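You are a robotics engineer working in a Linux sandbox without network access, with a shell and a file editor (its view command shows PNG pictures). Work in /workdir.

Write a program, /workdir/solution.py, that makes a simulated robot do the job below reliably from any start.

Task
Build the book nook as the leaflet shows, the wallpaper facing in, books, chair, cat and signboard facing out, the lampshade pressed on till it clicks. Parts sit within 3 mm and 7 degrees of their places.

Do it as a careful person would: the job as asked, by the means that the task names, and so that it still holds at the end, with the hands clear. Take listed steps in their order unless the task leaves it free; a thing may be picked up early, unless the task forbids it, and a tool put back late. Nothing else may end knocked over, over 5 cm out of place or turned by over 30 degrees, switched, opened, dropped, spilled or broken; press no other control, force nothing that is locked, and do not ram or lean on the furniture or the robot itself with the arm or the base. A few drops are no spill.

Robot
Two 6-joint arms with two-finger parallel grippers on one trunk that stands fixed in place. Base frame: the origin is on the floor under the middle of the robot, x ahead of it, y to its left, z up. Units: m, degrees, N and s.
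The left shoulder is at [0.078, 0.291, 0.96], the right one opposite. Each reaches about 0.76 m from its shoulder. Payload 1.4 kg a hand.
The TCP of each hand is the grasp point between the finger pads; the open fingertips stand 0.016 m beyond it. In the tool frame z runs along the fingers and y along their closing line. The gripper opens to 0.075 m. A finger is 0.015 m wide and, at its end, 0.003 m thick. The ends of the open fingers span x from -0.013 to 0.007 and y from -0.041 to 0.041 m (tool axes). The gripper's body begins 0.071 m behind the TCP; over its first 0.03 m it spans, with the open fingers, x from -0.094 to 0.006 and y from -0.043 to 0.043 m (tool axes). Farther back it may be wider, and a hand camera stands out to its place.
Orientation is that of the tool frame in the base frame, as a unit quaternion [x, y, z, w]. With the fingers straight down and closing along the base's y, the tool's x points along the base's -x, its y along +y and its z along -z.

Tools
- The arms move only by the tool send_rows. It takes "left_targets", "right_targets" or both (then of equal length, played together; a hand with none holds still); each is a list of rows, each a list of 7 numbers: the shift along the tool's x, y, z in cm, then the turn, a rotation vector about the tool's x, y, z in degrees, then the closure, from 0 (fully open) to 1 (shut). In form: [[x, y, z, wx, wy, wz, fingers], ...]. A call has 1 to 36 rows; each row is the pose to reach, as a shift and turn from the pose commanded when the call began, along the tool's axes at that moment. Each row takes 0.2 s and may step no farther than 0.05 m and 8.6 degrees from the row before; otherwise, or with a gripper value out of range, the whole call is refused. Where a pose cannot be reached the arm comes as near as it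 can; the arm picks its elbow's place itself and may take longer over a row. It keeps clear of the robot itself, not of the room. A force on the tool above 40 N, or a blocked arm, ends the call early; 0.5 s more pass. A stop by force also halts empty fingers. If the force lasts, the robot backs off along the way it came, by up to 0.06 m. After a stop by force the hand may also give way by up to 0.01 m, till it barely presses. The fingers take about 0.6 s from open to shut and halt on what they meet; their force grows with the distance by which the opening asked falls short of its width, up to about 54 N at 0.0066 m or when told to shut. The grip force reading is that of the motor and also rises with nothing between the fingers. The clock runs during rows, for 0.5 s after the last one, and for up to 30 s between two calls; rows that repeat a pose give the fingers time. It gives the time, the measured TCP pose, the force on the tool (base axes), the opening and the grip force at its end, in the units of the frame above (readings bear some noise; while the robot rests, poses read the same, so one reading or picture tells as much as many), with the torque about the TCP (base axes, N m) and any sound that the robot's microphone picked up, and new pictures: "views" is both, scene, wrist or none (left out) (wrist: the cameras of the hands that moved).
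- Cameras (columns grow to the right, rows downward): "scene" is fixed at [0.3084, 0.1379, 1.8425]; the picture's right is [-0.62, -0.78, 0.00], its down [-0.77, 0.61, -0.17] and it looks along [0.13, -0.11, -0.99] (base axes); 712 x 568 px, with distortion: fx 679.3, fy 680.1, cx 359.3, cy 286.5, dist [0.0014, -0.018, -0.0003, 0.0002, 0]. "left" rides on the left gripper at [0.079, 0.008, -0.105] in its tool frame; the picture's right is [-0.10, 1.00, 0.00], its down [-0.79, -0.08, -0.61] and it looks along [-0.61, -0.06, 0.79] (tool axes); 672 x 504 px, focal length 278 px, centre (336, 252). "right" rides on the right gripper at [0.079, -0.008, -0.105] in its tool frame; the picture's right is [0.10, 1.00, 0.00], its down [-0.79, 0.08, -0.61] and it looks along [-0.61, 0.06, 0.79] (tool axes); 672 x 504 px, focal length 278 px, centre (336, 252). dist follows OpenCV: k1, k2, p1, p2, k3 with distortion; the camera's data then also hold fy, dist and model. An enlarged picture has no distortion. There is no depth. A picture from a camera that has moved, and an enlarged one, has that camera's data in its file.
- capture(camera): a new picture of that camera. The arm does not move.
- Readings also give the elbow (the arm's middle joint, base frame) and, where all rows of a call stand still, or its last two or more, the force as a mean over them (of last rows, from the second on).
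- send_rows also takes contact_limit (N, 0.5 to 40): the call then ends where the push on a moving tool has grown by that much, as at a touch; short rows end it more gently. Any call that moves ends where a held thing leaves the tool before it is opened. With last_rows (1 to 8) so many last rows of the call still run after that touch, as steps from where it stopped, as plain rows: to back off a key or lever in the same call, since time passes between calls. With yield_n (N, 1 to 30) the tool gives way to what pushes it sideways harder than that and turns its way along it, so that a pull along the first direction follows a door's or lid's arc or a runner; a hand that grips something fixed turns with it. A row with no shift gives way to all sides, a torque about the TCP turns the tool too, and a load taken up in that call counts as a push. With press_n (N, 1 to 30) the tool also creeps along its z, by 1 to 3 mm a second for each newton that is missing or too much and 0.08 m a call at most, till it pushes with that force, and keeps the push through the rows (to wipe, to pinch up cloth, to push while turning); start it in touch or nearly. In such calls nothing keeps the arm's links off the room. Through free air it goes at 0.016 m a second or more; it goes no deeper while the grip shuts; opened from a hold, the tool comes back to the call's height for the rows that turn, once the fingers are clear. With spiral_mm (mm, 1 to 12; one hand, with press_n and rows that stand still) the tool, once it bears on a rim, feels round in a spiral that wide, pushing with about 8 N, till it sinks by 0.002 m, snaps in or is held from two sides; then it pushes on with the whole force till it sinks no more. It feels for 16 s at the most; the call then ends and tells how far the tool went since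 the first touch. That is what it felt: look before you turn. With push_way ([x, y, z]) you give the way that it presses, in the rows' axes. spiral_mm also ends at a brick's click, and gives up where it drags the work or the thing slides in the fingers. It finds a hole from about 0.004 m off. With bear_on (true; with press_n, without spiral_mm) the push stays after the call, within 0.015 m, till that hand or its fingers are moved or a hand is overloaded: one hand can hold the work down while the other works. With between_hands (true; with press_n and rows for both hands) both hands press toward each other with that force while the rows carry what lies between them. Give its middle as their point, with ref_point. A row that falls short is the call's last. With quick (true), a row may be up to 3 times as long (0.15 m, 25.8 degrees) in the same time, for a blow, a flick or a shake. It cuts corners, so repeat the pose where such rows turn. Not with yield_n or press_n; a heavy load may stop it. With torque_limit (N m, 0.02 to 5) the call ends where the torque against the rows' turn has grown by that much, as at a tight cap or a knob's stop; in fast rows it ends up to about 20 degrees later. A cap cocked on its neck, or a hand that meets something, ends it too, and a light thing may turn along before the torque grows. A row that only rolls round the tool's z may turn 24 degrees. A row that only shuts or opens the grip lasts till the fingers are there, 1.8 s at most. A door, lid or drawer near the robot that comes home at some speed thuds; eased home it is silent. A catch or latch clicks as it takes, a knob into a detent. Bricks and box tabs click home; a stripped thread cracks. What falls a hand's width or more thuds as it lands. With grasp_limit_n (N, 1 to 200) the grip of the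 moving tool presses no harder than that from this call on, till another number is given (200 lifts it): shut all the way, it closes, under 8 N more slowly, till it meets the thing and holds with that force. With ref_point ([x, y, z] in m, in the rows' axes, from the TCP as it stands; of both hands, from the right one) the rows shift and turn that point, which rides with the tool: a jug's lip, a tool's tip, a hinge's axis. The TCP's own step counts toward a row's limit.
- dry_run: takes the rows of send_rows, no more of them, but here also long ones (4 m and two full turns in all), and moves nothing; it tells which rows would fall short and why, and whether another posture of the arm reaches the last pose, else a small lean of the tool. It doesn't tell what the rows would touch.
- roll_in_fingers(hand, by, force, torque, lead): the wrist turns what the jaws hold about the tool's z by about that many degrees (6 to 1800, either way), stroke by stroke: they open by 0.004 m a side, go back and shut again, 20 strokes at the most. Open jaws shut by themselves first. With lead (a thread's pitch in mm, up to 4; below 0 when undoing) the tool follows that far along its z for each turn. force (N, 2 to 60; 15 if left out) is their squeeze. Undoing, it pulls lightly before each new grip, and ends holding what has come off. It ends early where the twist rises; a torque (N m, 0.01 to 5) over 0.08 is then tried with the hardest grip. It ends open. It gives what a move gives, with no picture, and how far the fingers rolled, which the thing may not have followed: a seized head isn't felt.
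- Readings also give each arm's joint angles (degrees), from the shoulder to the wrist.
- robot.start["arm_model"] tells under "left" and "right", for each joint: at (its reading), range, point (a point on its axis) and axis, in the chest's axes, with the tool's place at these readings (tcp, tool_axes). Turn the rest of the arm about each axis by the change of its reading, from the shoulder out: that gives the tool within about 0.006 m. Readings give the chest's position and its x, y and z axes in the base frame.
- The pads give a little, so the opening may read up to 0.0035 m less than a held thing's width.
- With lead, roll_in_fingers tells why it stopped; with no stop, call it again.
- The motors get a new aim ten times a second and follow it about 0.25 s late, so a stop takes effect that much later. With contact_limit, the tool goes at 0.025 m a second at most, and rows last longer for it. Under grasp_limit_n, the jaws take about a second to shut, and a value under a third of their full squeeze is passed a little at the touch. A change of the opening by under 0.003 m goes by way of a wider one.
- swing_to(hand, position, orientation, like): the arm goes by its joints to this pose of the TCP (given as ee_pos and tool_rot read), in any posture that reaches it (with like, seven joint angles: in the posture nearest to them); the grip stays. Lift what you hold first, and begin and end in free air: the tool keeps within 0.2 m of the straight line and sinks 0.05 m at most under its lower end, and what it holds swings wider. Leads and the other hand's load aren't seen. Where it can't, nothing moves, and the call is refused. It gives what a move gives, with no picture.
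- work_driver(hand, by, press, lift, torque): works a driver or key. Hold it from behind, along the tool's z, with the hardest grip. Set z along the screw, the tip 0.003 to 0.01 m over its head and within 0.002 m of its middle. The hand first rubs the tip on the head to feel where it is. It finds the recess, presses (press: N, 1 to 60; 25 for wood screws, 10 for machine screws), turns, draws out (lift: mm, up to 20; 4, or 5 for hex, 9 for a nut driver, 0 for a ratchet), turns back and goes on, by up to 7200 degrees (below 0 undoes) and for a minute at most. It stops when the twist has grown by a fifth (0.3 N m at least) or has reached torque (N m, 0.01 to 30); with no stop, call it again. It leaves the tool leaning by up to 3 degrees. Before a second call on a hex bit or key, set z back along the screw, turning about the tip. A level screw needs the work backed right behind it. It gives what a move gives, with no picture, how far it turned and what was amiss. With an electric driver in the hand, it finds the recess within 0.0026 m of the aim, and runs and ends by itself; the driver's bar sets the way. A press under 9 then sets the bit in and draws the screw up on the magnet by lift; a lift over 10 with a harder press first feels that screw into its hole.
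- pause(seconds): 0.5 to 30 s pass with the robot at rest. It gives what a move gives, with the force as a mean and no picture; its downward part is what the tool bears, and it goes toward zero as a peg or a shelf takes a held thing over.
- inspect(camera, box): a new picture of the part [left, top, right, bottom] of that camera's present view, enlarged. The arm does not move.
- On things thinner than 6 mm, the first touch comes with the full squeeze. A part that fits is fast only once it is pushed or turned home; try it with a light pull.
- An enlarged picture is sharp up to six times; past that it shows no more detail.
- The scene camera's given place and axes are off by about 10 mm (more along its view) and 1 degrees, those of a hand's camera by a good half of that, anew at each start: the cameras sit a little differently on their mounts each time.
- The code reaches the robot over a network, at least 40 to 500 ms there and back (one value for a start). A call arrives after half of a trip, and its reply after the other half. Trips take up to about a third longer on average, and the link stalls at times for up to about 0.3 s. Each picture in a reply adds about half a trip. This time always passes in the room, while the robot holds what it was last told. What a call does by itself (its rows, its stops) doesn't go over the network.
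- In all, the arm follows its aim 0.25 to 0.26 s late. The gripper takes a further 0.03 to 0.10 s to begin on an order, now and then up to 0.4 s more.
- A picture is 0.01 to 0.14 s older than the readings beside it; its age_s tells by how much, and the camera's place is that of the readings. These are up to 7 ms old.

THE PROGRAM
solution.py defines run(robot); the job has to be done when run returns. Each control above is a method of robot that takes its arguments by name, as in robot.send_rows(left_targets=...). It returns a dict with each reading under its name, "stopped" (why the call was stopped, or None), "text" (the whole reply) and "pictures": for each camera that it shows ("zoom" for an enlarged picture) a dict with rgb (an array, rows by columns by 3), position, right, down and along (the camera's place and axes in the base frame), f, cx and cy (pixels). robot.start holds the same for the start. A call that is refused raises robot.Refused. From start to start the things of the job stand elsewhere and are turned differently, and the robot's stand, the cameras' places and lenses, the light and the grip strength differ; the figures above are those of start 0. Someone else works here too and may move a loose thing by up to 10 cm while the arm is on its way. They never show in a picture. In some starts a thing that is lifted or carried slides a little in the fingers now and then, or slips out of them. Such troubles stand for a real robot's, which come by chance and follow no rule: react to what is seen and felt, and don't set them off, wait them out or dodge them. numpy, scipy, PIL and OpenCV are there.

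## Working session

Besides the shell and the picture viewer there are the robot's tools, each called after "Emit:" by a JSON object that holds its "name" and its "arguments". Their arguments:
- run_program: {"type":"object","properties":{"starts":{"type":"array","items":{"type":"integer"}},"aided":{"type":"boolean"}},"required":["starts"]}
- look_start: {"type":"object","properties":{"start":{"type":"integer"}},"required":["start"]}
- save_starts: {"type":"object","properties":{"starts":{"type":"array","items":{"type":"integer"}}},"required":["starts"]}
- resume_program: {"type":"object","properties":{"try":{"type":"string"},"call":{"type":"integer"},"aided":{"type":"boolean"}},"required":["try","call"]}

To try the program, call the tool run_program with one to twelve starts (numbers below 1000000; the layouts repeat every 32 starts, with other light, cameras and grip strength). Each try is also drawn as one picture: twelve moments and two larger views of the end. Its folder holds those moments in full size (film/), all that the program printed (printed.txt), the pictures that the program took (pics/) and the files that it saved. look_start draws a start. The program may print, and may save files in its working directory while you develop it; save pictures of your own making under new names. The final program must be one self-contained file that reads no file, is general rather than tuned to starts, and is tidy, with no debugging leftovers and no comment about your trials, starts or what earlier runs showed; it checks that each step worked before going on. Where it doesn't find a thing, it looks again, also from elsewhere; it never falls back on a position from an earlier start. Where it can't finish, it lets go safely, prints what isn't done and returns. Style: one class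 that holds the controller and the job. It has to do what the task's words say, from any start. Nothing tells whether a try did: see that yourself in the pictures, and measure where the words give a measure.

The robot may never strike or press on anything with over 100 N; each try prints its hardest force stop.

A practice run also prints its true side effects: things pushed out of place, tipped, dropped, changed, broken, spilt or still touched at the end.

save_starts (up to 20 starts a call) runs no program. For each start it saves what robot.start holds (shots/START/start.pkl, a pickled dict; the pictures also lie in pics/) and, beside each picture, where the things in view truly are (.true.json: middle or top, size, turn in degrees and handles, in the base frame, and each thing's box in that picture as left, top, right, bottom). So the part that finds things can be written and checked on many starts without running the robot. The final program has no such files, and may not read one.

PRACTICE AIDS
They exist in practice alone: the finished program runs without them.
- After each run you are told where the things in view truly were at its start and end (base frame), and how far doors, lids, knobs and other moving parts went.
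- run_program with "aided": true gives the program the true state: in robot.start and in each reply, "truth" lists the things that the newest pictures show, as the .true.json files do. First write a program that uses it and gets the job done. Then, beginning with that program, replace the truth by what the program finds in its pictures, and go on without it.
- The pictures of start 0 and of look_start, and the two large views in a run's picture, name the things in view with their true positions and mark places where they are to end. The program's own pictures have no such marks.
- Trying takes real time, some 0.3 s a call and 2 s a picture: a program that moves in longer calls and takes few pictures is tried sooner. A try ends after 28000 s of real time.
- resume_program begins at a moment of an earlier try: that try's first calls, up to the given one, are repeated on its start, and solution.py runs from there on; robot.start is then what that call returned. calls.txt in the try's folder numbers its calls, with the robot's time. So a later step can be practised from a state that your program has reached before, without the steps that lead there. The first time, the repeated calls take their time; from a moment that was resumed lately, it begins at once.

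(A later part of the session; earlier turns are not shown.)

```bash
cd /workdir; ls runs/011_start5 | head -80; cat runs/011_start5/log.txt
```

```text
calls.txt
film
film.png
log.txt
p002.jpg
p003.jpg
p004.jpg
p005.jpg
p006.jpg
p007.jpg
p008.jpg
p009.jpg
p010.jpg
p011.jpg
p012.jpg
p013.jpg
p014.jpg
p015.jpg
p016.jpg
p017.jpg
p018.jpg
p019.jpg
p020.jpg
p021.jpg
p022.jpg
p023.jpg
p024.jpg
p025.jpg
p026.jpg
p027.jpg
p028.jpg
p029.jpg
p030.jpg
p031.jpg
p032.jpg
p033.jpg
p034.jpg
p035.jpg
p036.jpg
p037.jpg
p038.jpg
p039.jpg
p040.jpg
p041.jpg
p042.jpg
p043.jpg
p044.jpg
p045.jpg
p046.jpg
p047.jpg
p048.jpg
p049.jpg
pics
printed.txt
solution.py
fingers True [ 1.64 -2.66 -6.96  0.05  0.04 -0.15]
    fit p2 right floor sup 0.96 n 381 d [20.52 -2.88 -8.96 -2.81 -0.3  -5.36] sd [22.69 20.62 27.07  3.23  3.01  3.5 ] 0.3s
    fit p3 right floor sup 0.96 n 422 d [-4.41 -2.6  -3.33 -2.62 -0.77  0.22] sd [2.98 2.8  2.61 0.98 0.45 0.55] 0.2s
    fit p4 right floor sup 0.94 n 434 d [-6.39  5.36  3.96 -0.17  0.98  0.23] sd [2.62 2.3  2.73 0.6  0.52 0.28] 0.2s
    fit p5 right floor sup 0.96 n 423 d [ 1.42  3.74  2.02  0.3   0.25 -0.66] sd [1.83 1.77 2.32 0.29 0.26 0.22] 0.2s
    fit p6 right floor sup 0.97 n 443 d [ 0.87  1.9  -2.6  -0.13 -0.41 -0.  ] sd [1.91 1.94 1.85 0.34 0.36 0.24] 0.3s
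    fit p7 right floor sup 0.97 n 436 d [ 1.57  1.8   2.68  0.49 -0.17  0.26] sd [1.66 1.44 1.63 0.26 0.24 0.19] 0.1s
[ 1.37 -0.96  0.88 -3.03  1.79 -5.78] [-0.    0.02  0.01] [-0.03 -0.09 -0.14] [ 2.47 -4.12 -8.42 -0.22 -0.64 -0.03] lag [-0.08  0.33 -0.93  0.58  0.01  0.04] [0.31 0.85 0.67 0.4  0.51 0.3 ] 31.7
hover [ 0.47  0.29 -0.55 -0.1   0.44  0.32]
    fit p8 right footstool sup 0.95 n 140 d [ 5.04  2.71 -4.9  -0.77  0.44  0.01] sd [2.74 2.71 1.69 0.27 0.29 0.28] 0.1s
    fit p9 right footstool sup 0.63 n 175 d [ 1.75  1.77 -2.07 -0.38  0.08  0.08] sd [1.48 1.38 1.18 0.23 0.25 0.3 ] 0.1s
at grasp [-2.54 -2.01 -0.7 ]
    fit p10 right footstool sup 0.80 n 181 d [ 0.41  2.86 -1.03 -0.2  -0.16  0.22] sd [1.13 1.11 0.73 0.18 0.19 0.27] 0.1s
at grasp [ 5.39 -2.59  3.43]
    fit p11 right footstool sup 0.68 n 180 d [ 0.52  0.47 -0.83 -0.26 -0.06  0.01] sd [0.92 0.87 0.67 0.17 0.18 0.25] 0.1s
at grasp [-1.97 -1.75  0.65]
gap 0.0198 16.3
    fit p12 right footstool sup 0.72 n 183 d [ 2.66 -0.5  -1.2  -0.   -0.57 -0.12] sd [0.82 2.11 0.61 1.16 1.16 0.25] 0.1s
    fit p12 right footstool sup 0.71 n 182 d [ 2.78 -0.38 -1.29  0.   -0.6  -0.03] sd [3.11 3.67 3.06 6.11 6.11 0.25] 0.2s
in hand [ 3.72  0.53  1.34  0.4  -0.85 -0.06] 0.0198
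    fit p13 right floor sup 0.94 n 376 d [-0.76 -0.36  0.18 -0.11 -0.01 -0.21] sd [1.38 1.3  1.51 0.22 0.19 0.21] 0.2s
    fit p13 right footstool sup 0.76 n 73 d [ 0.81  0.78 -0.75 -0.11  0.06 -0.02] sd [0.41 0.43 0.36 0.41 0.41 0.24] 0.1s
    fit p13 right footstool sup 0.75 n 71 d [ 1.56  1.52 -1.36 -0.06  0.06 -0.01] sd [2.04 2.04 2.03 6.01 6.01 0.24] 0.2s
over [-2.43 -1.75 29.24  0.27] [-9.7 -6.1  0.2] 52
    fit p14 right floor sup 0.91 n 369 d [-0.2  -0.36 -0.13 -0.11 -0.02 -0.06] sd [0.83 0.92 1.32 0.19 0.15 0.15] 0.2s
    fit p14 right footstool sup 0.53 n 72 d [ 0.42  0.41 -0.45 -0.07  0.06 -0.01] sd [0.37 0.38 0.32 0.35 0.34 0.23] 0.1s
    fit p14 right footstool sup 0.55 n 72 d [ 0.96  0.98 -0.9  -0.17  0.02 -0.  ] sd [2.03 2.04 2.03 6.01 6.01 0.23] 0.2s
near [-0.16 -1.27  9.    0.11] [0.8 0.8 1.2] 55
['clock: 74.4', 'the right tool went since the first touch: [0.0003, 0.0, -0.0001]']
    fit p15 right floor sup 0.86 n 356 d [ 0.08 -0.09 -1.04 -0.05 -0.18 -0.06] sd [1.05 1.08 1.24 0.19 0.15 0.15] 0.2s
    fit p15 right footstool sup 0.50 n 68 d [ 0.29  0.33 -0.18 -0.4   0.54 -0.01] sd [0.37 0.38 0.32 0.35 0.34 0.23] 0.1s
    fit p15 right footstool sup 0.53 n 67 d [ 0.21  0.41 -0.39 -1.06  1.76 -0.  ] sd [2.03 2.04 2.03 6.01 6.01 0.23] 0.1s
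spiral [ 1.31 -0.26  0.35  2.73] [-6.6 -4.4 10.3] 74
    fit p16 right floor sup 0.94 n 376 d [ 0.41 -1.21  1.54 -0.09  0.12  0.1 ] sd [1.15 1.16 1.32 0.2  0.17 0.17] 0.2s
    fit p16 right footstool sup 0.72 n 72 d [ 0.5   0.59 -0.35 -0.43  0.65 -0.02] sd [0.37 0.38 0.32 0.35 0.34 0.23] 0.1s
    fit p16 right footstool sup 0.70 n 70 d [ 0.91  1.13 -0.86 -0.69  1.72  0.  ] sd [2.03 2.04 2.03 6.01 6.01 0.23] 0.1s
up [ 0.13 -1.22 27.49  0.6 ] [ 4.7  2.2 -2.5] 78
    fit p17 right floor sup 0.92 n 362 d [ 1.16 -1.17 -0.32 -0.17 -0.03 -0.03] sd [0.87 0.98 1.33 0.19 0.16 0.13] 0.1s
    fit p17 right footstool sup 0.52 n 71 d [ 0.29  0.35 -0.23 -0.23  0.37 -0.01] sd [0.34 0.35 0.3  0.31 0.31 0.23] 0.0s
    fit p17 right footstool sup 0.52 n 71 d [ 0.5   0.71 -0.59 -0.67  1.45  0.  ] sd [2.03 2.03 2.02 6.01 6.01 0.23] 0.1s
near [1.53 0.02 7.66 0.11] [-3.4 -2.7  1.6] 81
['clock: 101.1', 'the right tool went since the first touch: [0.0009, 0.0006, -0.0005]', 'stops so far: 1', 'stopped in row 3 (right hand): the arm was blocked (hand on something outside); the commanded pose is now the measured one']
    fit p18 right floor sup 0.85 n 312 d [-0.03 -0.3   1.91  0.2   0.16 -0.03] sd [1.04 1.13 1.54 0.21 0.18 0.15] 0.2s
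    fit p18 right footstool sup 0.12 n 66 d [-0.23 -0.08  0.23  0.05 -0.05  0.  ] sd [0.34 0.35 0.29 0.31 0.31 0.23] 0.1s
    fit p18 right footstool sup 0.41 n 67 d [-0.64  0.11  2.16 -0.13  4.71  0.01] sd [2.03 2.03 2.02 6.01 6.01 0.23] 0.2s
spiral [10.51 -0.08  4.34 20.24] [ 0.9  0.8 -0.6] 101
    fit p19 right floor sup 0.95 n 379 d [ 1.74 -0.36 -0.16 -0.15 -0.05 -0.15] sd [1.14 1.15 1.45 0.2  0.17 0.18] 0.2s
    fit p19 right footstool sup 0.13 n 70 d [-0.05 -0.14  0.25  0.01  0.01  0.  ] sd [0.34 0.35 0.29 0.31 0.31 0.23] 0.1s
    fit p19 right footstool sup 0.48 n 70 d [ 0.52  0.46  1.72 -1.39  2.28 -0.  ] sd [2.03 2.03 2.02 6.01 6.01 0.23] 0.1s
up [-0.87  0.98 31.11  0.27] [-7.5 -5.  -0.6] 105
    fit p20 right floor sup 0.93 n 366 d [-0.52 -1.56  0.13 -0.07 -0.05  0.18] sd [0.96 0.98 1.31 0.18 0.15 0.15] 0.2s
    fit p20 right footstool sup 0.06 n 70 d [-0.06 -0.03  0.16  0.    0.    0.  ] sd [0.34 0.35 0.29 0.31 0.31 0.23] 0.1s
    fit p20 right footstool sup 0.41 n 68 d [-0.68 -0.12  2.19 -2.46  4.6   0.  ] sd [2.03 2.03 2.02 6.01 6.01 0.23] 0.1s
near [ 0.65  1.35 10.53  0.19] [ 0.5 -0.4  1.6] 108
['clock: 127.5', 'the right tool went since the first touch: [0.0045, 0.0036, -0.0027]', 'stops so far: 1']
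    fit p21 right floor sup 0.87 n 360 d [ 1.94 -0.64 -1.85 -0.13 -0.29 -0.11] sd [1.09 1.08 1.32 0.2  0.16 0.17] 0.2s
    fit p21 right footstool sup 0.06 n 67 d [ 0.03 -0.05  0.    0.02  0.03  0.  ] sd [0.34 0.35 0.29 0.31 0.31 0.23] 0.1s
    fit p21 right footstool sup 0.48 n 81 d [-2.97 -2.06  6.77  8.25 -5.77  0.  ] sd [2.03 2.03 2.02 6.01 6.01 0.23] 0.1s
spiral [7.82 3.05 0.95 5.43] [-1.  -0.1 11.3] 128
    fit p22 right floor sup 0.93 n 372 d [-0.63 -0.73  1.1  -0.04  0.11  0.1 ] sd [1.1  1.1  1.15 0.19 0.16 0.16] 0.2s
    fit p22 right footstool sup 0.11 n 70 d [ 0.06 -0.07 -0.    0.08  0.1   0.  ] sd [0.34 0.35 0.29 0.31 0.31 0.23] 0.1s
    fit p22 right footstool sup 0.59 n 80 d [-2.64 -1.9   6.66  7.57 -6.42  0.01] sd [2.03 2.03 2.02 6.01 6.01 0.23] 0.1s
up [-1.45 -1.19 27.17  0.52] [-2.9 -3.5 -1.9] 132
    fit p23 right floor sup 0.91 n 366 d [ 0.31 -0.75 -0.51 -0.13 -0.03 -0.  ] sd [0.89 0.98 1.29 0.19 0.15 0.14] 0.2s
    fit p23 right footstool sup 0.08 n 72 d [ 0.15  0.   -0.06  0.05  0.08 -0.  ] sd [0.34 0.35 0.29 0.31 0.31 0.23] 0.1s
    fit p23 right footstool sup 0.55 n 82 d [-3.44 -2.43  7.01  8.23 -4.35  0.01] sd [2.03 2.03 2.02 6.01 6.01 0.23] 0.1s
near [-0.08 -1.1   9.48  0.15] [0.1 0.5 1.9] 135
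['clock: 154.3', 'the right tool went since the first touch: [0.0003, 0.0002, -0.0006]', 'stops so far: 1']
    fit p24 right floor sup 0.89 n 345 d [ 1.2  -0.61 -1.1  -0.09 -0.17  0.01] sd [1.01 1.06 1.41 0.2  0.16 0.15] 0.2s
    fit p24 right footstool sup 0.06 n 70 d [-0.08 -0.03 -0.   -0.04 -0.05 -0.  ] sd [0.34 0.35 0.29 0.31 0.31 0.23] 0.1s
    fit p24 right footstool sup 0.30 n 49 d [-0.81 -0.12 -2.55 -0.95  5.1   0.  ] sd [2.03 2.03 2.02 6.01 6.01 0.23] 0.1s
spiral [ 3.25 -0.89  1.16  7.06] [-0.3  0.8 10.7] 154
    fit p25 right floor sup 0.94 n 377 d [-0.13 -0.74 -0.04 -0.09 -0.    0.08] sd [1.1  1.12 1.36 0.2  0.16 0.16] 0.2s
    fit p25 right footstool sup 0.11 n 70 d [ 0.15  0.05 -0.09  0.04 -0.02  0.  ] sd [0.34 0.35 0.29 0.31 0.31 0.23] 0.1s
    fit p25 right footstool sup 0.50 n 75 d [-2.03 -1.83  6.92  4.61 -8.63  0.01] sd [2.03 2.03 2.02 6.01 6.01 0.23] 0.1s
up [ 0.06 -2.33 31.42  0.33] [-7.9 -5.7 -0.3] 158
    fit p26 right floor sup 0.89 n 365 d [ 0.73 -0.01 -0.09 -0.08  0.01 -0.1 ] sd [0.93 0.99 1.32 0.19 0.16 0.14] 0.1s
    fit p26 right footstool sup 0.08 n 71 d [ 0.06  0.02 -0.1   0.01 -0.02 -0.  ] sd [0.34 0.35 0.29 0.31 0.31 0.23] 0.1s
    fit p26 right footstool sup 0.46 n 74 d [-3.17 -2.61  7.46  5.04 -5.41  0.01] sd [2.03 2.03 2.02 6.01 6.01 0.23] 0.1s
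near [-0.73 -0.21  9.34  0.07] [2.5 2.3 2.3] 161
    fit p27 right floor sup 0.86 n 346 d [ 0.45  0.02 -0.58 -0.08  0.01 -0.05] sd [0.81 0.86 1.18 0.17 0.14 0.13] 0.2s
    fit p27 right footstool sup 0.10 n 55 d [ 0.09  0.01 -0.1   0.07  0.01 -0.  ] sd [0.34 0.35 0.29 0.31 0.31 0.23] 0.1s
    fit p27 right footstool sup 0.39 n 60 d [-1.61  0.51 -1.85 13.57 -8.75  0.01] sd [2.03 2.03 2.02 6.01 6.01 0.23] 0.1s
pushed [ 0.8  -0.23 -0.15  0.37] [ 0.6 -0.1  5.7] 164
    fit p28 right floor sup 0.85 n 379 d [ 1.28  0.66  0.84  0.02  0.04 -0.12] sd [1.04 1.07 1.37 0.19 0.16 0.15] 0.2s
    fit p28 right footstool sup 0.07 n 62 d [-0.04  0.11  0.15  0.04 -0.03  0.01] sd [0.67 0.67 0.69 0.33 0.32 0.25] 0.1s
    fit p28 right footstool sup 0.07 n 71 d [-0.73  0.01  0.65  2.52  1.71  0.01] sd [2.11 2.11 2.11 6.01 6.01 0.25] 0.1s
left [ 1.61  2.18 -0.5   0.56] [ 4.6  4.4 -1.9] 168
hover [ 0.75  0.61 -0.27  0.06 -0.21 -0.03]
    fit p29 right table leg sup 0.61 n 247 d [-5.72  4.48 -1.48 -0.04 -0.18 -0.06] sd [2.49 2.37 1.11 0.15 0.22 0.24] 0.2s
    fit p29 right table leg sup 0.62 n 242 d [-5.86  4.54 -1.63 -0.07 -0.27 -0.01] sd [5.59 5.53 1.11 0.15 0.22 0.24] 0.2s
    fit p30 right table leg sup 0.55 n 315 d [-1.01  0.59 -1.46 -0.08 -0.15 -0.01] sd [1.38 0.89 1.03 0.15 0.21 0.23] 0.1s
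at grasp [-1.68 -0.68 -0.19]
    fit p31 right table leg sup 0.53 n 314 d [-1.42  0.67 -1.14 -0.02 -0.09  0.  ] sd [1.44 1.02 1.04 0.16 0.22 0.24] 0.1s
at grasp [-1.62 -0.24  0.3 ]
    fit p32 right table leg sup 0.53 n 315 d [-1.05  0.72 -1.34 -0.04 -0.15 -0.03] sd [1.48 1.1  1.05 0.16 0.22 0.24] 0.1s
at grasp [0.33 0.24 0.43]
gap 0.0119 21
    fit p33 right table leg sup 0.52 n 268 d [-1.77  0.61 -1.71 -0.32  0.5   0.03] sd [1.54 2.29 1.09 1.16 1.17 0.25] 0.2s
    fit p33 right table leg sup 0.44 n 287 d [ 3.59 -2.05  2.4  -2.07 -0.32 -0.01] sd [3.37 3.78 3.19 6.11 6.11 0.25] 0.4s
in hand [-0.19 -0.15  0.23 -0.04  0.02  0.03] 0.0119
    fit p34 right floor sup 0.85 n 407 d [-0.6   0.67 -0.84 -0.    0.05  0.1 ] sd [1.3  1.18 1.42 0.2  0.17 0.19] 0.2s
    fit p34 right table leg sup 0.50 n 113 d [ 0.86 -0.49  0.73 -0.44  1.76 -0.02] sd [1.54 2.29 1.09 1.16 1.17 0.25] 0.1s
    fit p34 right table leg sup 0.51 n 114 d [ 1.66 -0.88  1.66  0.52  3.38 -0.01] sd [2.53 3.04 2.28 6.11 6.11 0.25] 0.2s
over [-2.47  0.24 30.93  0.18] [-10.5  -8.5   1.3] 188
    fit p35 right floor sup 0.82 n 384 d [ 0.05  0.23 -0.57 -0.09  0.05 -0.03] sd [0.97 0.92 1.3  0.18 0.16 0.15] 0.2s
    fit p35 right table leg sup 0.30 n 113 d [ 1.36 -0.47  1.04  0.03  1.8  -0.03] sd [1.54 2.29 1.09 1.16 1.17 0.24] 0.1s
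    fit p35 right table leg sup 0.31 n 117 d [ 2.09 -0.73  1.93  1.24  3.91 -0.01] sd [2.52 3.04 2.28 6.11 6.11 0.24] 0.1s
near [-4.27 -0.76  5.75  0.85] [0.3 0.6 2.2] 190
['clock: 210.0', 'the right tool went since the first touch: [0.0002, 0.0, -0.001]', 'stops so far: 1']
    fit p36 right floor sup 0.84 n 377 d [ 0.68 -0.14 -1.76 -0.06 -0.22 -0.05] sd [0.94 0.97 1.39 0.19 0.16 0.14] 0.2s
    fit p36 right table leg sup 0.30 n 102 d [ 1.35 -0.51  0.91 -0.28  0.51 -0.03] sd [1.54 2.29 1.09 1.16 1.17 0.24] 0.1s
    fit p36 right table leg sup 0.29 n 113 d [ 2.11 -0.8   1.64 -0.22  1.42 -0.01] sd [2.52 3.04 2.28 6.11 6.11 0.24] 0.1s
spiral [ 2.49 -0.23  0.28  6.93] [-3.1 -2.8 11.2] 210
    fit p37 right floor sup 0.74 n 413 d [ 4.13 -4.57  0.16 -0.4  -0.86  0.14] sd [1.08 1.05 1.38 0.19 0.17 0.16] 0.2s
    fit p37 right floor sup 0.90 n 419 d [ 3.9  -4.64 -0.03 -0.05  0.1   2.05] sd [20.03 20.03  1.38  0.19  0.17  5.  ] 0.6s
    fit p37 right table leg sup 0.51 n 114 d [ 1.44 -0.75  0.9  -0.95 -0.01 -0.03] sd [1.54 2.29 1.09 1.16 1.17 0.24] 0.1s
    fit p37 right table leg sup 0.51 n 119 d [ 4.04 -2.25  2.3  -3.83 -3.25 -0.  ] sd [2.52 3.04 2.28 6.11 6.11 0.24] 0.2s
up [ 7.51 -0.22 33.16  0.12] [ 0.2 -1.7 -0.4] 214
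    fit p38 right floor sup 0.85 n 406 d [-0.63 -0.45  0.26 -0.05  0.14 -0.03] sd [0.99 1.05 1.12 0.18 0.15 0.17] 0.2s
    fit p38 right table leg sup 0.34 n 110 d [ 1.63 -0.54  1.06  0.1   0.33 -0.03] sd [1.54 2.29 1.09 1.16 1.17 0.24] 0.1s
    fit p38 right table leg sup 0.36 n 120 d [ 5.82 -1.8   2.75 -1.82 -6.85 -0.03] sd [2.52 3.04 2.28 6.11 6.11 0.24] 0.2s
near [ 3.12 -0.86 13.37  0.14] [4.1 4.1 0.8] 217
['clock: 237.7', 'the right tool went since the first touch: [0.0029, 0.0021, -0.0046]', 'stops so far: 1']
    fit p39 right floor sup 0.84 n 401 d [ 2.55 -1.09 -1.15 -0.13 -0.26 -0.02] sd [1.04 1.05 1.36 0.19 0.16 0.17] 0.2s
    fit p39 right table leg sup 0.34 n 113 d [ 1.92 -0.76  1.42 -0.29  0.41 -0.05] sd [1.54 2.29 1.09 1.16 1.17 0.24] 0.1s
    fit p39 right table leg sup 0.38 n 112 d [ 6.5  -3.49  3.66 -5.25 -5.68 -0.02] sd [2.52 3.04 2.28 6.11 6.11 0.24] 0.1s
spiral [15.64 -0.65  0.55  8.82] [ 0.   1.3 11. ] 238
    fit p40 right floor sup 0.73 n 418 d [ 4.54 -5.91  0.07 -0.45 -0.95  0.28] sd [1.14 1.09 1.32 0.19 0.16 0.18] 0.2s
    fit p40 right floor sup 0.93 n 422 d [ 4.31 -5.99 -0.13 -0.05  0.06  2.4 ] sd [20.03 20.03  1.32  0.19  0.16  5.  ] 0.5s
    fit p40 right table leg sup 0.54 n 118 d [ 1.43 -0.78  0.9  -0.93  0.09 -0.03] sd [1.54 2.29 1.09 1.16 1.17 0.24] 0.1s
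    fit p40 right table leg sup 0.55 n 116 d [ 3.48 -1.8   1.89 -2.93 -2.95 -0.01] sd [2.52 3.04 2.28 6.11 6.11 0.24] 0.1s
up [ 8.58 -2.31 32.78  0.33] [-9.8 -7.6 -0.4] 242
    fit p41 right floor sup 0.84 n 392 d [-0.56 -0.42  0.87  0.04  0.14  0.04] sd [1.08 1.1  1.14 0.18 0.15 0.16] 0.2s
    fit p41 right table leg sup 0.31 n 114 d [ 1.47 -0.58  0.9  -0.46  0.52 -0.03] sd [1.54 2.29 1.09 1.16 1.17 0.24] 0.1s
    fit p41 right table leg sup 0.34 n 119 d [ 5.09 -2.21  2.51 -3.38 -6.15 -0.02] sd [2.52 3.04 2.28 6.11 6.11 0.24] 0.2s
near [-1.01  2.18  5.42  0.17] [ 7.6  6.4 -0.4] 245
['clock: 265.0', 'the right tool went since the first touch: [0.0006, 0.0001, 0.0]', 'stops so far: 1']
    fit p42 right floor sup 0.83 n 383 d [ 1.9   0.04 -0.81 -0.04 -0.29 -0.25] sd [1.16 1.1  1.35 0.2  0.16 0.17] 0.1s
    fit p42 right table leg sup 0.41 n 111 d [ 1.82 -0.83  1.35 -0.8   0.2  -0.04] sd [1.54 2.29 1.09 1.16 1.17 0.24] 0.1s
    fit p42 right table leg sup 0.42 n 115 d [ 3.37 -1.61  1.99 -2.26 -2.16 -0.02] sd [2.52 3.04 2.28 6.11 6.11 0.24] 0.1s
spiral [11.09  3.03  5.79 12.62] [-1.6 -0.9 10. ] 265
    fit p43 right floor sup 0.91 n 414 d [-0.58  0.01 -0.3  -0.04  0.07  0.07] sd [1.16 1.11 1.33 0.2  0.16 0.18] 0.2s
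    fit p43 right table leg sup 0.59 n 114 d [ 1.84 -0.92  1.23 -0.67  0.43 -0.04] sd [1.54 2.29 1.09 1.16 1.17 0.24] 0.1s
    fit p43 right table leg sup 0.59 n 117 d [ 5.61 -3.07  3.05 -5.18 -5.62 -0.  ] sd [2.52 3.04 2.28 6.11 6.11 0.24] 0.1s
up [ 0.33 -0.95 33.7   0.4 ] [-9.9 -8.3  0.4] 269
    fit p44 right floor sup 0.86 n 388 d [ 0.08  0.2   0.21 -0.02  0.1  -0.03] sd [1.   0.99 1.23 0.19 0.15 0.15] 0.2s
    fit p44 right table leg sup 0.35 n 115 d [ 2.29 -0.79  1.38 -0.52 -0.52 -0.05] sd [1.54 2.29 1.09 1.16 1.17 0.24] 0.1s
    fit p44 right table leg sup 0.40 n 121 d [ 5.6  -2.11  2.74 -2.97 -6.84 -0.02] sd [2.52 3.04 2.28 6.11 6.11 0.24] 0.2s
near [-1.96 -0.17  8.27  0.15] [-3.3 -1.5  2.7] 272
['clock: 291.1', 'the right tool went since the first touch: [0.0019, 0.0012, -0.0048]', 'stops so far: 1']
    fit p45 right floor sup 0.85 n 386 d [-0.89 -0.24 -1.36 -0.02 -0.05 -0.08] sd [0.94 0.97 1.13 0.18 0.15 0.15] 0.2s
    fit p45 right table leg sup 0.29 n 115 d [ 2.14 -0.82  1.53 -0.35  0.25 -0.05] sd [1.54 2.29 1.09 1.16 1.17 0.23] 0.1s
    fit p45 right table leg sup 0.32 n 120 d [ 5.72 -2.71  3.27 -3.45 -4.32 -0.02] sd [2.52 3.04 2.28 6.11 6.11 0.23] 0.2s
spiral [ 2.31 -0.06  0.14  2.62] [-5.7 -4.3 10.7] 291
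    fit p46 right floor sup 0.87 n 413 d [ 0.29 -0.05  1.84  0.08  0.04  0.4 ] sd [1.11 1.05 1.1  0.19 0.16 0.17] 0.2s
    fit p46 right table leg sup 0.49 n 110 d [ 0.92 -0.59  0.76 -0.78  0.79 -0.02] sd [1.54 2.29 1.09 1.16 1.17 0.23] 0.1s
    fit p46 right table leg sup 0.53 n 115 d [ 2.69 -1.52  1.93 -1.76 -0.06 -0.01] sd [2.52 3.04 2.28 6.11 6.11 0.23] 0.1s
up [-1.14 -2.15 27.66  0.46] [-0.6 -1.2 -0.9] 295
    fit p47 right floor sup 0.85 n 395 d [ 0.01 -1.28 -1.07 -0.23  0.04  0.3 ] sd [0.96 0.97 1.16 0.19 0.15 0.15] 0.2s
    fit p47 right table leg sup 0.36 n 116 d [ 2.01 -0.76  1.48 -0.29  0.42 -0.05] sd [1.54 2.29 1.09 1.16 1.17 0.23] 0.1s
    fit p47 right table leg sup 0.35 n 118 d [ 3.49 -1.26  2.32 -0.31 -0.46 -0.02] sd [2.52 3.04 2.28 6.11 6.11 0.23] 0.2s
near [-0.72 -1.18  8.98  0.36] [3.2 2.8 2.9] 298
    fit p48 right floor sup 0.82 n 383 d [ 0.95 -0.19 -0.23 -0.05 -0.01  0.03] sd [0.79 0.81 1.07 0.17 0.13 0.13] 0.2s
    fit p48 right table leg sup 0.30 n 115 d [ 1.82 -0.77  1.35  0.02  0.48 -0.04] sd [1.54 2.29 1.09 1.16 1.17 0.23] 0.1s
    fit p48 right table leg sup 0.32 n 120 d [ 5.65 -2.82  3.23 -3.52 -4.18 -0.01] sd [2.52 3.04 2.28 6.11 6.11 0.23] 0.2s
pushed [ 1.79 -0.37  0.5   0.69] [-0.6 -0.7  6.2] 302
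    fit p49 right floor sup 0.85 n 406 d [ 0.28 -0.68  0.93 -0.04  0.05  0.1 ] sd [0.94 1.   1.29 0.19 0.15 0.14] 0.2s
    fit p49 right table leg sup 0.60 n 97 d [-2.89  0.81  3.69 -0.1  -0.17  0.02] sd [1.73 2.35 1.43 1.16 1.18 0.25] 0.1s
    fit p49 right table leg sup 0.68 n 98 d [ 3.27 -1.62  8.65 -1.59 -3.75 -0.02] sd [2.64 3.09 2.46 6.11 6.11 0.25] 0.1s
left [ 4.14 -0.02 -3.18  0.53] [-0.2 -1.1 -2. ] 306
```

```bash
cd /workdir; wc -l src/*.py exp/dbg.py exp/e7.py; cat src/geom.py src/vision.py
```

```text
  222 src/arm.py
  106 src/belief.py
   33 src/eyes.py
   77 src/geom.py
  130 src/job.py
  218 src/kit.py
  131 src/room.py
  297 src/vision.py
   51 exp/dbg.py
   40 exp/e7.py
 1305 total
import math

import cv2
import numpy as np
from scipy.sparse.csgraph import dijkstra
from scipy.spatial import ConvexHull
from scipy.spatial.transform import Rotation

RAD = math.pi / 180
MM = 0.001
UP = np.array([0.0, 0.0, 1.0])


def pose(rotation=None, position=(0, 0, 0)):
    T = np.eye(4)
    if rotation is not None:
        T[:3, :3] = rotation
    T[:3, 3] = position
    return T


def shift(x=0.0, y=0.0, z=0.0):
    return pose(None, (x, y, z))


def turn(axis, angle):
    c, s = math.cos(angle), math.sin(angle)
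    i, j = (axis + 1) % 3, (axis + 2) % 3
    T = np.eye(4)
    T[i, i], T[i, j], T[j, i], T[j, j] = c, -s, s, c
    return T


def upright(x, y, z, yaw):
    return shift(x, y, z) @ turn(2, yaw)


def inv(T):
    return pose(T[:3, :3].T, -T[:3, :3].T @ T[:3, 3])


def apply(T, points):
    return np.asarray(points) @ T[:3, :3].T + T[:3, 3]


def from_vector(v):
    """Pose from a shift and a rotation vector."""
    return pose(cv2.Rodrigues(np.array(v[3:6], float))[0], v[:3])


def to_vector(T):
    return np.r_[T[:3, 3], Rotation.from_matrix(T[:3, :3]).as_rotvec()]


def blend(A, B, s):
    return A @ from_vector(s * to_vector(inv(A) @ B))


def yaw_of(T):
    return math.atan2(T[1, 0], T[0, 0])


def tilt_of(T):
    return math.acos(min(1.0, T[2, 2]))


def wrap(angle):
    return (angle + math.pi) % (2 * math.pi) - math.pi


def unit(v):
    return v / np.maximum(np.linalg.norm(v, axis=-1, keepdims=True), 1e-12)


def tool_pose(position, heading, lean):
    """Fingers down and leaning toward the heading; the closing line stays level."""
    return shift(*position) @ turn(2, heading) @ turn(1, math.pi - lean)


# ---------------------------------------------------------------- solids and pictures

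UNKNOWN = (math.nan,) * 3


class Solid:
    """A convex piece, given by its corners in mm. Its paint is a colour, or a function of place and normal."""

    def __init__(self, corners, paint, outline=True):
        points = np.array(corners, float) * MM
        hull = ConvexHull(points)
        self.points, self.paint = points[hull.vertices], paint
        self.planes = hull.equations[np.unique(np.round(hull.equations, 5) + 0.0, axis=0, return_index=True)[1]]
        self.centre = (points.min(0) + points.max(0)) / 2
        self.radius = np.linalg.norm(points - self.centre, axis=1).max()
        edges = []
        for face, (tri, others) in enumerate(zip(hull.simplices, hull.neighbors)):
            for k, other in enumerate(others):
                n, m = hull.equations[face, :3], hull.equations[other, :3]
                if outline and other > face and n @ m < 0.9999:
                    edges.append([points[tri[k - 1]], points[tri[k - 2]], n, m])
        self.edges = np.array(edges).reshape(-1, 4, 3)

    def colours(self, points, normals):
        return self.paint(points / MM, normals) if callable(self.paint) else self.paint


def box(xs, ys, zs, paint, outline=True):
    return Solid([(x, y, z) for x in xs for y in ys for z in zs], paint, outline)


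def lathe(profile, paint, at=(0, 0), sides=24, outline=True):
    """A convex solid of revolution through the (radius, height) pairs."""
    a = np.arange(sides) * 2 * math.pi / sides
    grow = 2 / (1 + math.cos(math.pi / sides))
    return Solid([(at[0] + grow * r * c, at[1] + grow * r * s, z)
                  for r, z in profile for c, s in zip(np.cos(a), np.sin(a))], paint, outline)


def rectangle(x, y, width, height):
    return np.array([(-1, -1), (1, -1), (1, 1), (-1, 1), (-1, -1)]) * (width / 2, height / 2) + (x, y)


def ellipse(x, y, a, b):
    t = np.linspace(0, 2 * math.pi, 65)
    return np.c_[x + a * np.cos(t), y + b * np.sin(t)]


def marks(lines, axis, level, side):
    """Lines drawn on the face at this level of an axis, which looks to this side, as edges."""
    normal = side * np.eye(3)[axis]
    lines = [np.insert(np.array(line, float), axis, level, axis=1) * MM for line in lines]
    return np.array([[a, b, normal, normal] for line in lines for a, b in zip(line, line[1:])])


class Shape:
    def __init__(self, solids, *drawn):
        self.solids = solids
        self.edges = np.concatenate([s.edges for s in solids] + list(drawn))
        bend = (self.edges[:, 2] * self.edges[:, 3]).sum(1)
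        self.crease = (bend < 0.85) | (bend > 0.99999)
        self.points = np.concatenate([s.points for s in solids])
        self.low, self.high = self.points.min(0), self.points.max(0)
        self.corners = np.array([(x, y, z) for x in (self.low[0], self.high[0]) for y in (self.low[1], self.high[1])
                                 for z in (self.low[2], self.high[2])])
        self.centres = np.array([s.centre for s in solids])
        self.radii = np.array([s.radius for s in solids])


class Body:
    def __init__(self, shape, at, name=""):
        self.shape, self.pose, self.name = shape, at, name


def cast(eye, rays, bodies, shrink=0.0):
    """Distance, colour and normal of what each ray meets first."""
    depth = np.full(len(rays), np.inf)
    colour, normal = np.full((len(rays), 3), np.nan), np.zeros((len(rays), 3))
    for body in bodies:
        R = body.pose[:3, :3]
        origin, ways = (eye - body.pose[:3, 3]) @ R, rays @ R
        to = body.shape.centres - origin
        near = (to ** 2).sum(1)[:, None] - (to @ ways.T) ** 2 < body.shape.radii[:, None] ** 2
        for k in np.flatnonzero(near.any(1)):
            solid, i = body.shape.solids[k], np.flatnonzero(near[k])
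            slope = ways[i] @ solid.planes[:, :3].T
            t = -(solid.planes[:, :3] @ origin + solid.planes[:, 3] + shrink) / np.where(slope == 0, 1e-12, slope)
            entries = np.where(slope < 0, t, -np.inf)
            face, enter = entries.argmax(1), entries.max(1)
            hit = (enter > 0) & (enter < np.where(slope >= 0, t, np.inf).min(1)) & (enter < depth[i])
            if hit.any():
                i, n = i[hit], solid.planes[face[hit], :3]
                depth[i], normal[i] = enter[hit], n @ R.T
                colour[i] = solid.colours(origin + ways[i] * enter[hit, None], n)
    return depth, colour, normal


def logs(rgb):
    return np.log(np.asarray(rgb, np.float32) + 8)


def chroma(log_rgb):
    return log_rgb[..., ::2] - log_rgb[..., 1:2]


class View:
    """A picture and the pose of its camera (x right, y down, z along the view)."""

    def __init__(self, picture, at=None, balance=(0, 0, 0)):
        self.rgb = picture["rgb"]
        axes = np.array([picture["right"], picture["down"], picture["along"]]).T
        self.given = pose(Rotation.from_matrix(axes).as_matrix(), picture["position"])
        self.pose = self.given if at is None else at
        self.f = np.array([picture["f"], picture.get("fy", picture["f"])])
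        self.centre = np.array([picture["cx"], picture["cy"]]) - 0.5
        self.size = np.array(self.rgb.shape[1::-1])
        self.balance = np.array(balance, np.float32)
        self.smooth = cv2.GaussianBlur(self.rgb.astype(np.float32), (0, 0), 0.6)

    @property
    def eye(self):
        return self.pose[:3, 3]

    def project(self, points):
        c = (points - self.eye) @ self.pose[:3, :3]
        return c[..., :2] / np.maximum(c[..., 2:], 1e-3) * self.f + self.centre

    def rays(self, pixels):
        d = (np.asarray(pixels) - self.centre) / self.f
        return unit(np.concatenate([d, np.ones_like(d[..., :1])], -1)) @ self.pose[:3, :3].T

    def on_level(self, pixels, z):
        rays = self.rays(pixels)
        return self.eye + rays * (z - self.eye[2]) / rays[..., 2:]

    def inside(self, pixels, margin=3):
        return ((pixels > margin) & (pixels < self.size - 1 - margin)).all(-1)

    def sample(self, pixels):
        p = pixels.astype(np.float32)
        return cv2.remap(self.smooth, p[..., 0], p[..., 1], cv2.INTER_LINEAR, borderMode=cv2.BORDER_REPLICATE)


def visible_edges(view, targets, others, most):
    """Points on the edges that the view should show: place, pixel, image normal and the colours on both sides."""
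    ends = []
    for body in targets:
        edges = body.shape.edges
        sight = unit(apply(inv(body.pose), view.eye) - edges[:, 0])
        one, two = (sight * edges[:, 2]).sum(1), (sight * edges[:, 3]).sum(1)
        keep = (one * two < 0) | (body.shape.crease & (np.minimum(one, two) > 0.12))
        ends.append(apply(body.pose, edges[keep, :2]))
    ends = np.concatenate(ends)
    middle = np.maximum((ends.mean(1) - view.eye) @ view.pose[:3, 2], 0.04)
    sight = unit(ends.mean(1) - view.eye)
    length = np.linalg.norm(np.cross(ends[:, 1] - ends[:, 0], sight), axis=1) * view.f[0] / middle
    total = np.cumsum(length)
    s = np.arange(2, total[-1] if len(total) else 0, 4.0)
    k = np.searchsorted(total, s)
    way = ends[k, 1] - ends[k, 0]
    points = ends[k, 1] - way * ((total[k] - s) / length[k])[:, None]
    keep = np.flatnonzero(view.inside(view.project(points)) & ((points - view.eye) @ view.pose[:3, 2] > 0.03))
    keep = keep[np.linspace(0, len(keep) - 1, min(len(keep), most)).astype(int)]
    points, way = points[keep], unit(way[keep])
    bodies = list(targets) + list(others)
    distance = np.linalg.norm(points - view.eye, axis=1)
    keep = cast(view.eye, unit(points - view.eye), bodies, 0.12 * MM)[0] > distance
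    points, way, distance = points[keep], way[keep], distance[keep]
    pixels = view.project(points)
    along = unit(view.project(points + way * 1e-5) - pixels)
    across = along[:, ::-1] * (-1, 1)
    depth, colour, normal = (a.reshape(2, len(points), *a.shape[1:]) for a in cast(
        view.eye, view.rays(np.concatenate([pixels - 2 * across, pixels + 2 * across])), bodies))
    step = 25 * distance / view.f[0]
    same = ((np.nan_to_num(colour[0]) == np.nan_to_num(colour[1])).all(1) & ((normal[0] * normal[1]).sum(1) > 0.9)
            & (np.abs(np.minimum(depth, 9)[0] - np.minimum(depth, 9)[1]) < step))
    keep = ~same & (depth.min(0) > distance - step)
    return points[keep], pixels[keep], across[keep], colour[:, keep]


def edge_candidates(view, pixels, across, colours, reach):
    """Where, across each expected edge, the picture has steps, and how well each fits the expected colours."""
    s = np.arange(-reach - 4, reach + 5)
    line = pixels[:, None] + across[:, None] * s[:, None]
    along = across[:, None, ::-1] * (1, -1)
    rgb = sum(view.sample(line + along * t) for t in (-2.4, -1.2, 0, 1.2, 2.4)) / 5
    level = logs(rgb) + view.balance
    slope = np.linalg.norm(rgb[:, 4:-2] - rgb[:, 2:-4], axis=2)
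    before, at, after = slope[:, :-2], slope[:, 1:-1], slope[:, 2:]
    peak = (at >= before) & (at > after) & view.inside(line[:, 4:-4], 1)
    offset = s[4:-4] + 0.5 * (before - after) / np.minimum(before - 2 * at + after, -1e-6)
    contrast = at / (rgb[:, 4:-4].mean(2) + 40)
    weight = peak * contrast ** 2 / (contrast ** 2 + 0.16 ** 2)
    for seen, wanted in ((level[:, 1:-7], colours[0]), (level[:, 7:-1], colours[1])):
        spread = 0.2 ** 2 + (4 * np.exp(-seen.mean(2))) ** 2
        miss = ((chroma(seen) - chroma(logs(wanted))[:, None]) ** 2).sum(2) / spread
        miss += (np.maximum(np.abs(seen.mean(2) - logs(wanted).mean(1)[:, None]) - 0.6, 0) / 0.35) ** 2
        weight = weight * np.where(np.isnan(miss), 0.7, 0.25 + 0.75 * np.exp(-0.5 * miss))
    best = np.argsort(-weight, axis=1)[:, :2 + reach // 3]
    weight = np.take_along_axis(weight, best, 1)
    return np.where(weight > 0, np.take_along_axis(offset, best, 1), 1e3), weight


class Fit:
    """Lays bodies, as one rigid group, onto the edges in pictures.

    The unknown is a small shift and turn in the given frame, with the spread expected beforehand (six
    deviations or a covariance). Afterwards: motion (base frame), covariance, support (share of the edges
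    that were found) and count (edge points in sight).
    """

    def __init__(self, targets, sights, frame, spread, most=700):
        self.sights, self.frame, self.most = sights, frame, most
        self.starts = [(body.shape, body.pose) for body in targets]
        spread = np.array(spread, float)
        self.covariance = np.diag(spread ** 2) if spread.ndim == 1 else spread
        self.prior = np.linalg.inv(self.covariance)
        self.vector = np.zeros(6)
        self.support, self.count, self.evidence = 0.0, 0, np.zeros((6, 6))

    @property
    def motion(self):
        return self.frame @ from_vector(self.vector) @ inv(self.frame)

    def gather(self, reach):
        motion = self.motion
        frame = motion @ self.frame
        targets = [Body(shape, motion @ at) for shape, at in self.starts]
        rows, offsets, weights = [], [], []
        for view, others in self.sights:
            points, pixels, across, colours = visible_edges(view, targets, others, self.most)
            if len(points):
                offset, weight = edge_candidates(view, pixels, across, colours, reach)
                c = (points - view.eye) @ view.pose[:3, :3]
                g = across * view.f / c[:, 2:]
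                g = np.c_[g, -(g * c[:, :2]).sum(1) / c[:, 2]] @ view.pose[:3, :3].T
                rows.append(np.c_[g, np.cross(points - frame[:3, 3], g)] @ np.kron(np.eye(2), self.frame[:3, :3]))
                offsets.append(offset)
                weights.append(weight)
        self.count = sum(map(len, rows))
        return [np.concatenate(a) for a in (rows, offsets, weights)] if self.count >= 12 else None

    @staticmethod
    def match(found, step, sigma):
        rows, offsets, weights = found
        return weights * np.exp(-0.5 * ((offsets - (rows @ step)[:, None]) / sigma) ** 2)

    def descend(self, found, step, sigmas):
        rows, offsets, _ = found
        for sigma in sigmas:
            match = self.match(found, step, sigma)
            total = match.sum(1) + 0.08
            trust = min(1.0, 150 / len(rows)) / max(sigma, 0.7) ** 2
            self.evidence = trust * rows.T @ (rows * (match.sum(1) / total)[:, None])
            pull = trust * rows.T @ ((match * offsets).sum(1) / total)
            step = np.linalg.solve(self.evidence + self.prior, pull - self.prior @ self.vector)
        return step

    def merit(self, found, step, sigma):
        v = self.vector + step
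        return 60 * np.log(1 + self.match(found, step, sigma).max(1) / 0.15).mean() - 0.5 * v @ self.prior @ v

    def search(self, reach):
        """Tries the shifts that move the outline by up to so many pixels, and refines the best few."""
        found = self.gather(int(reach * 1.2) + 3)
        if found:
            rows = found[0]
            root = np.linalg.cholesky(self.covariance)
            gain, axes = np.linalg.eigh(root.T @ rows.T @ rows @ root / len(rows))
            axes, gain = root @ axes[:, -3:], np.sqrt(2 * np.maximum(gain[-3:], 1e-9))
            pitch = max(2.0, reach / 7)
            ticks = [np.arange(-n, n + 1) * pitch / g for g in gain for n in [int(min(reach, 3 * g) / pitch)]]
            ticks[0] = ticks[0][np.abs(ticks[0]) * gain[0] < 3.5 * pitch]
            steps = np.stack(np.meshgrid(*ticks), -1).reshape(-1, 3) @ axes.T
            few = [a[::max(1, len(rows) // 150)] for a in found]
            order = list(np.argsort([-self.merit(few, step, 0.8 * pitch) for step in steps]))
            tried = []
            while order and len(tried) < 5:
                first = steps[order[0]]
                tried.append(self.descend(found, first, np.geomspace(1.2 * pitch, 1.0, 14)))
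                order = [k for k in order if np.sqrt(np.mean((few[0] @ (steps[k] - first)) ** 2)) > 1.2 * pitch]
            self.vector = self.vector + max(tried, key=lambda step: self.merit(found, step, 1.2))
        return self.refine()

    def refine(self, rounds=((7, 2.5), (4, 1.2))):
        for reach, sigma in rounds:
            found = self.gather(reach)
            if not found:
                self.support = 0.0
                return self
            step = self.descend(found, np.zeros(6), np.geomspace(sigma, 0.8, 8))
            self.vector = self.vector + step
            self.support = float(np.minimum(self.match(found, step, 1.0).max(1) / 0.25, 1).mean())
        self.covariance = np.linalg.inv(self.evidence + self.prior)
        return self
```

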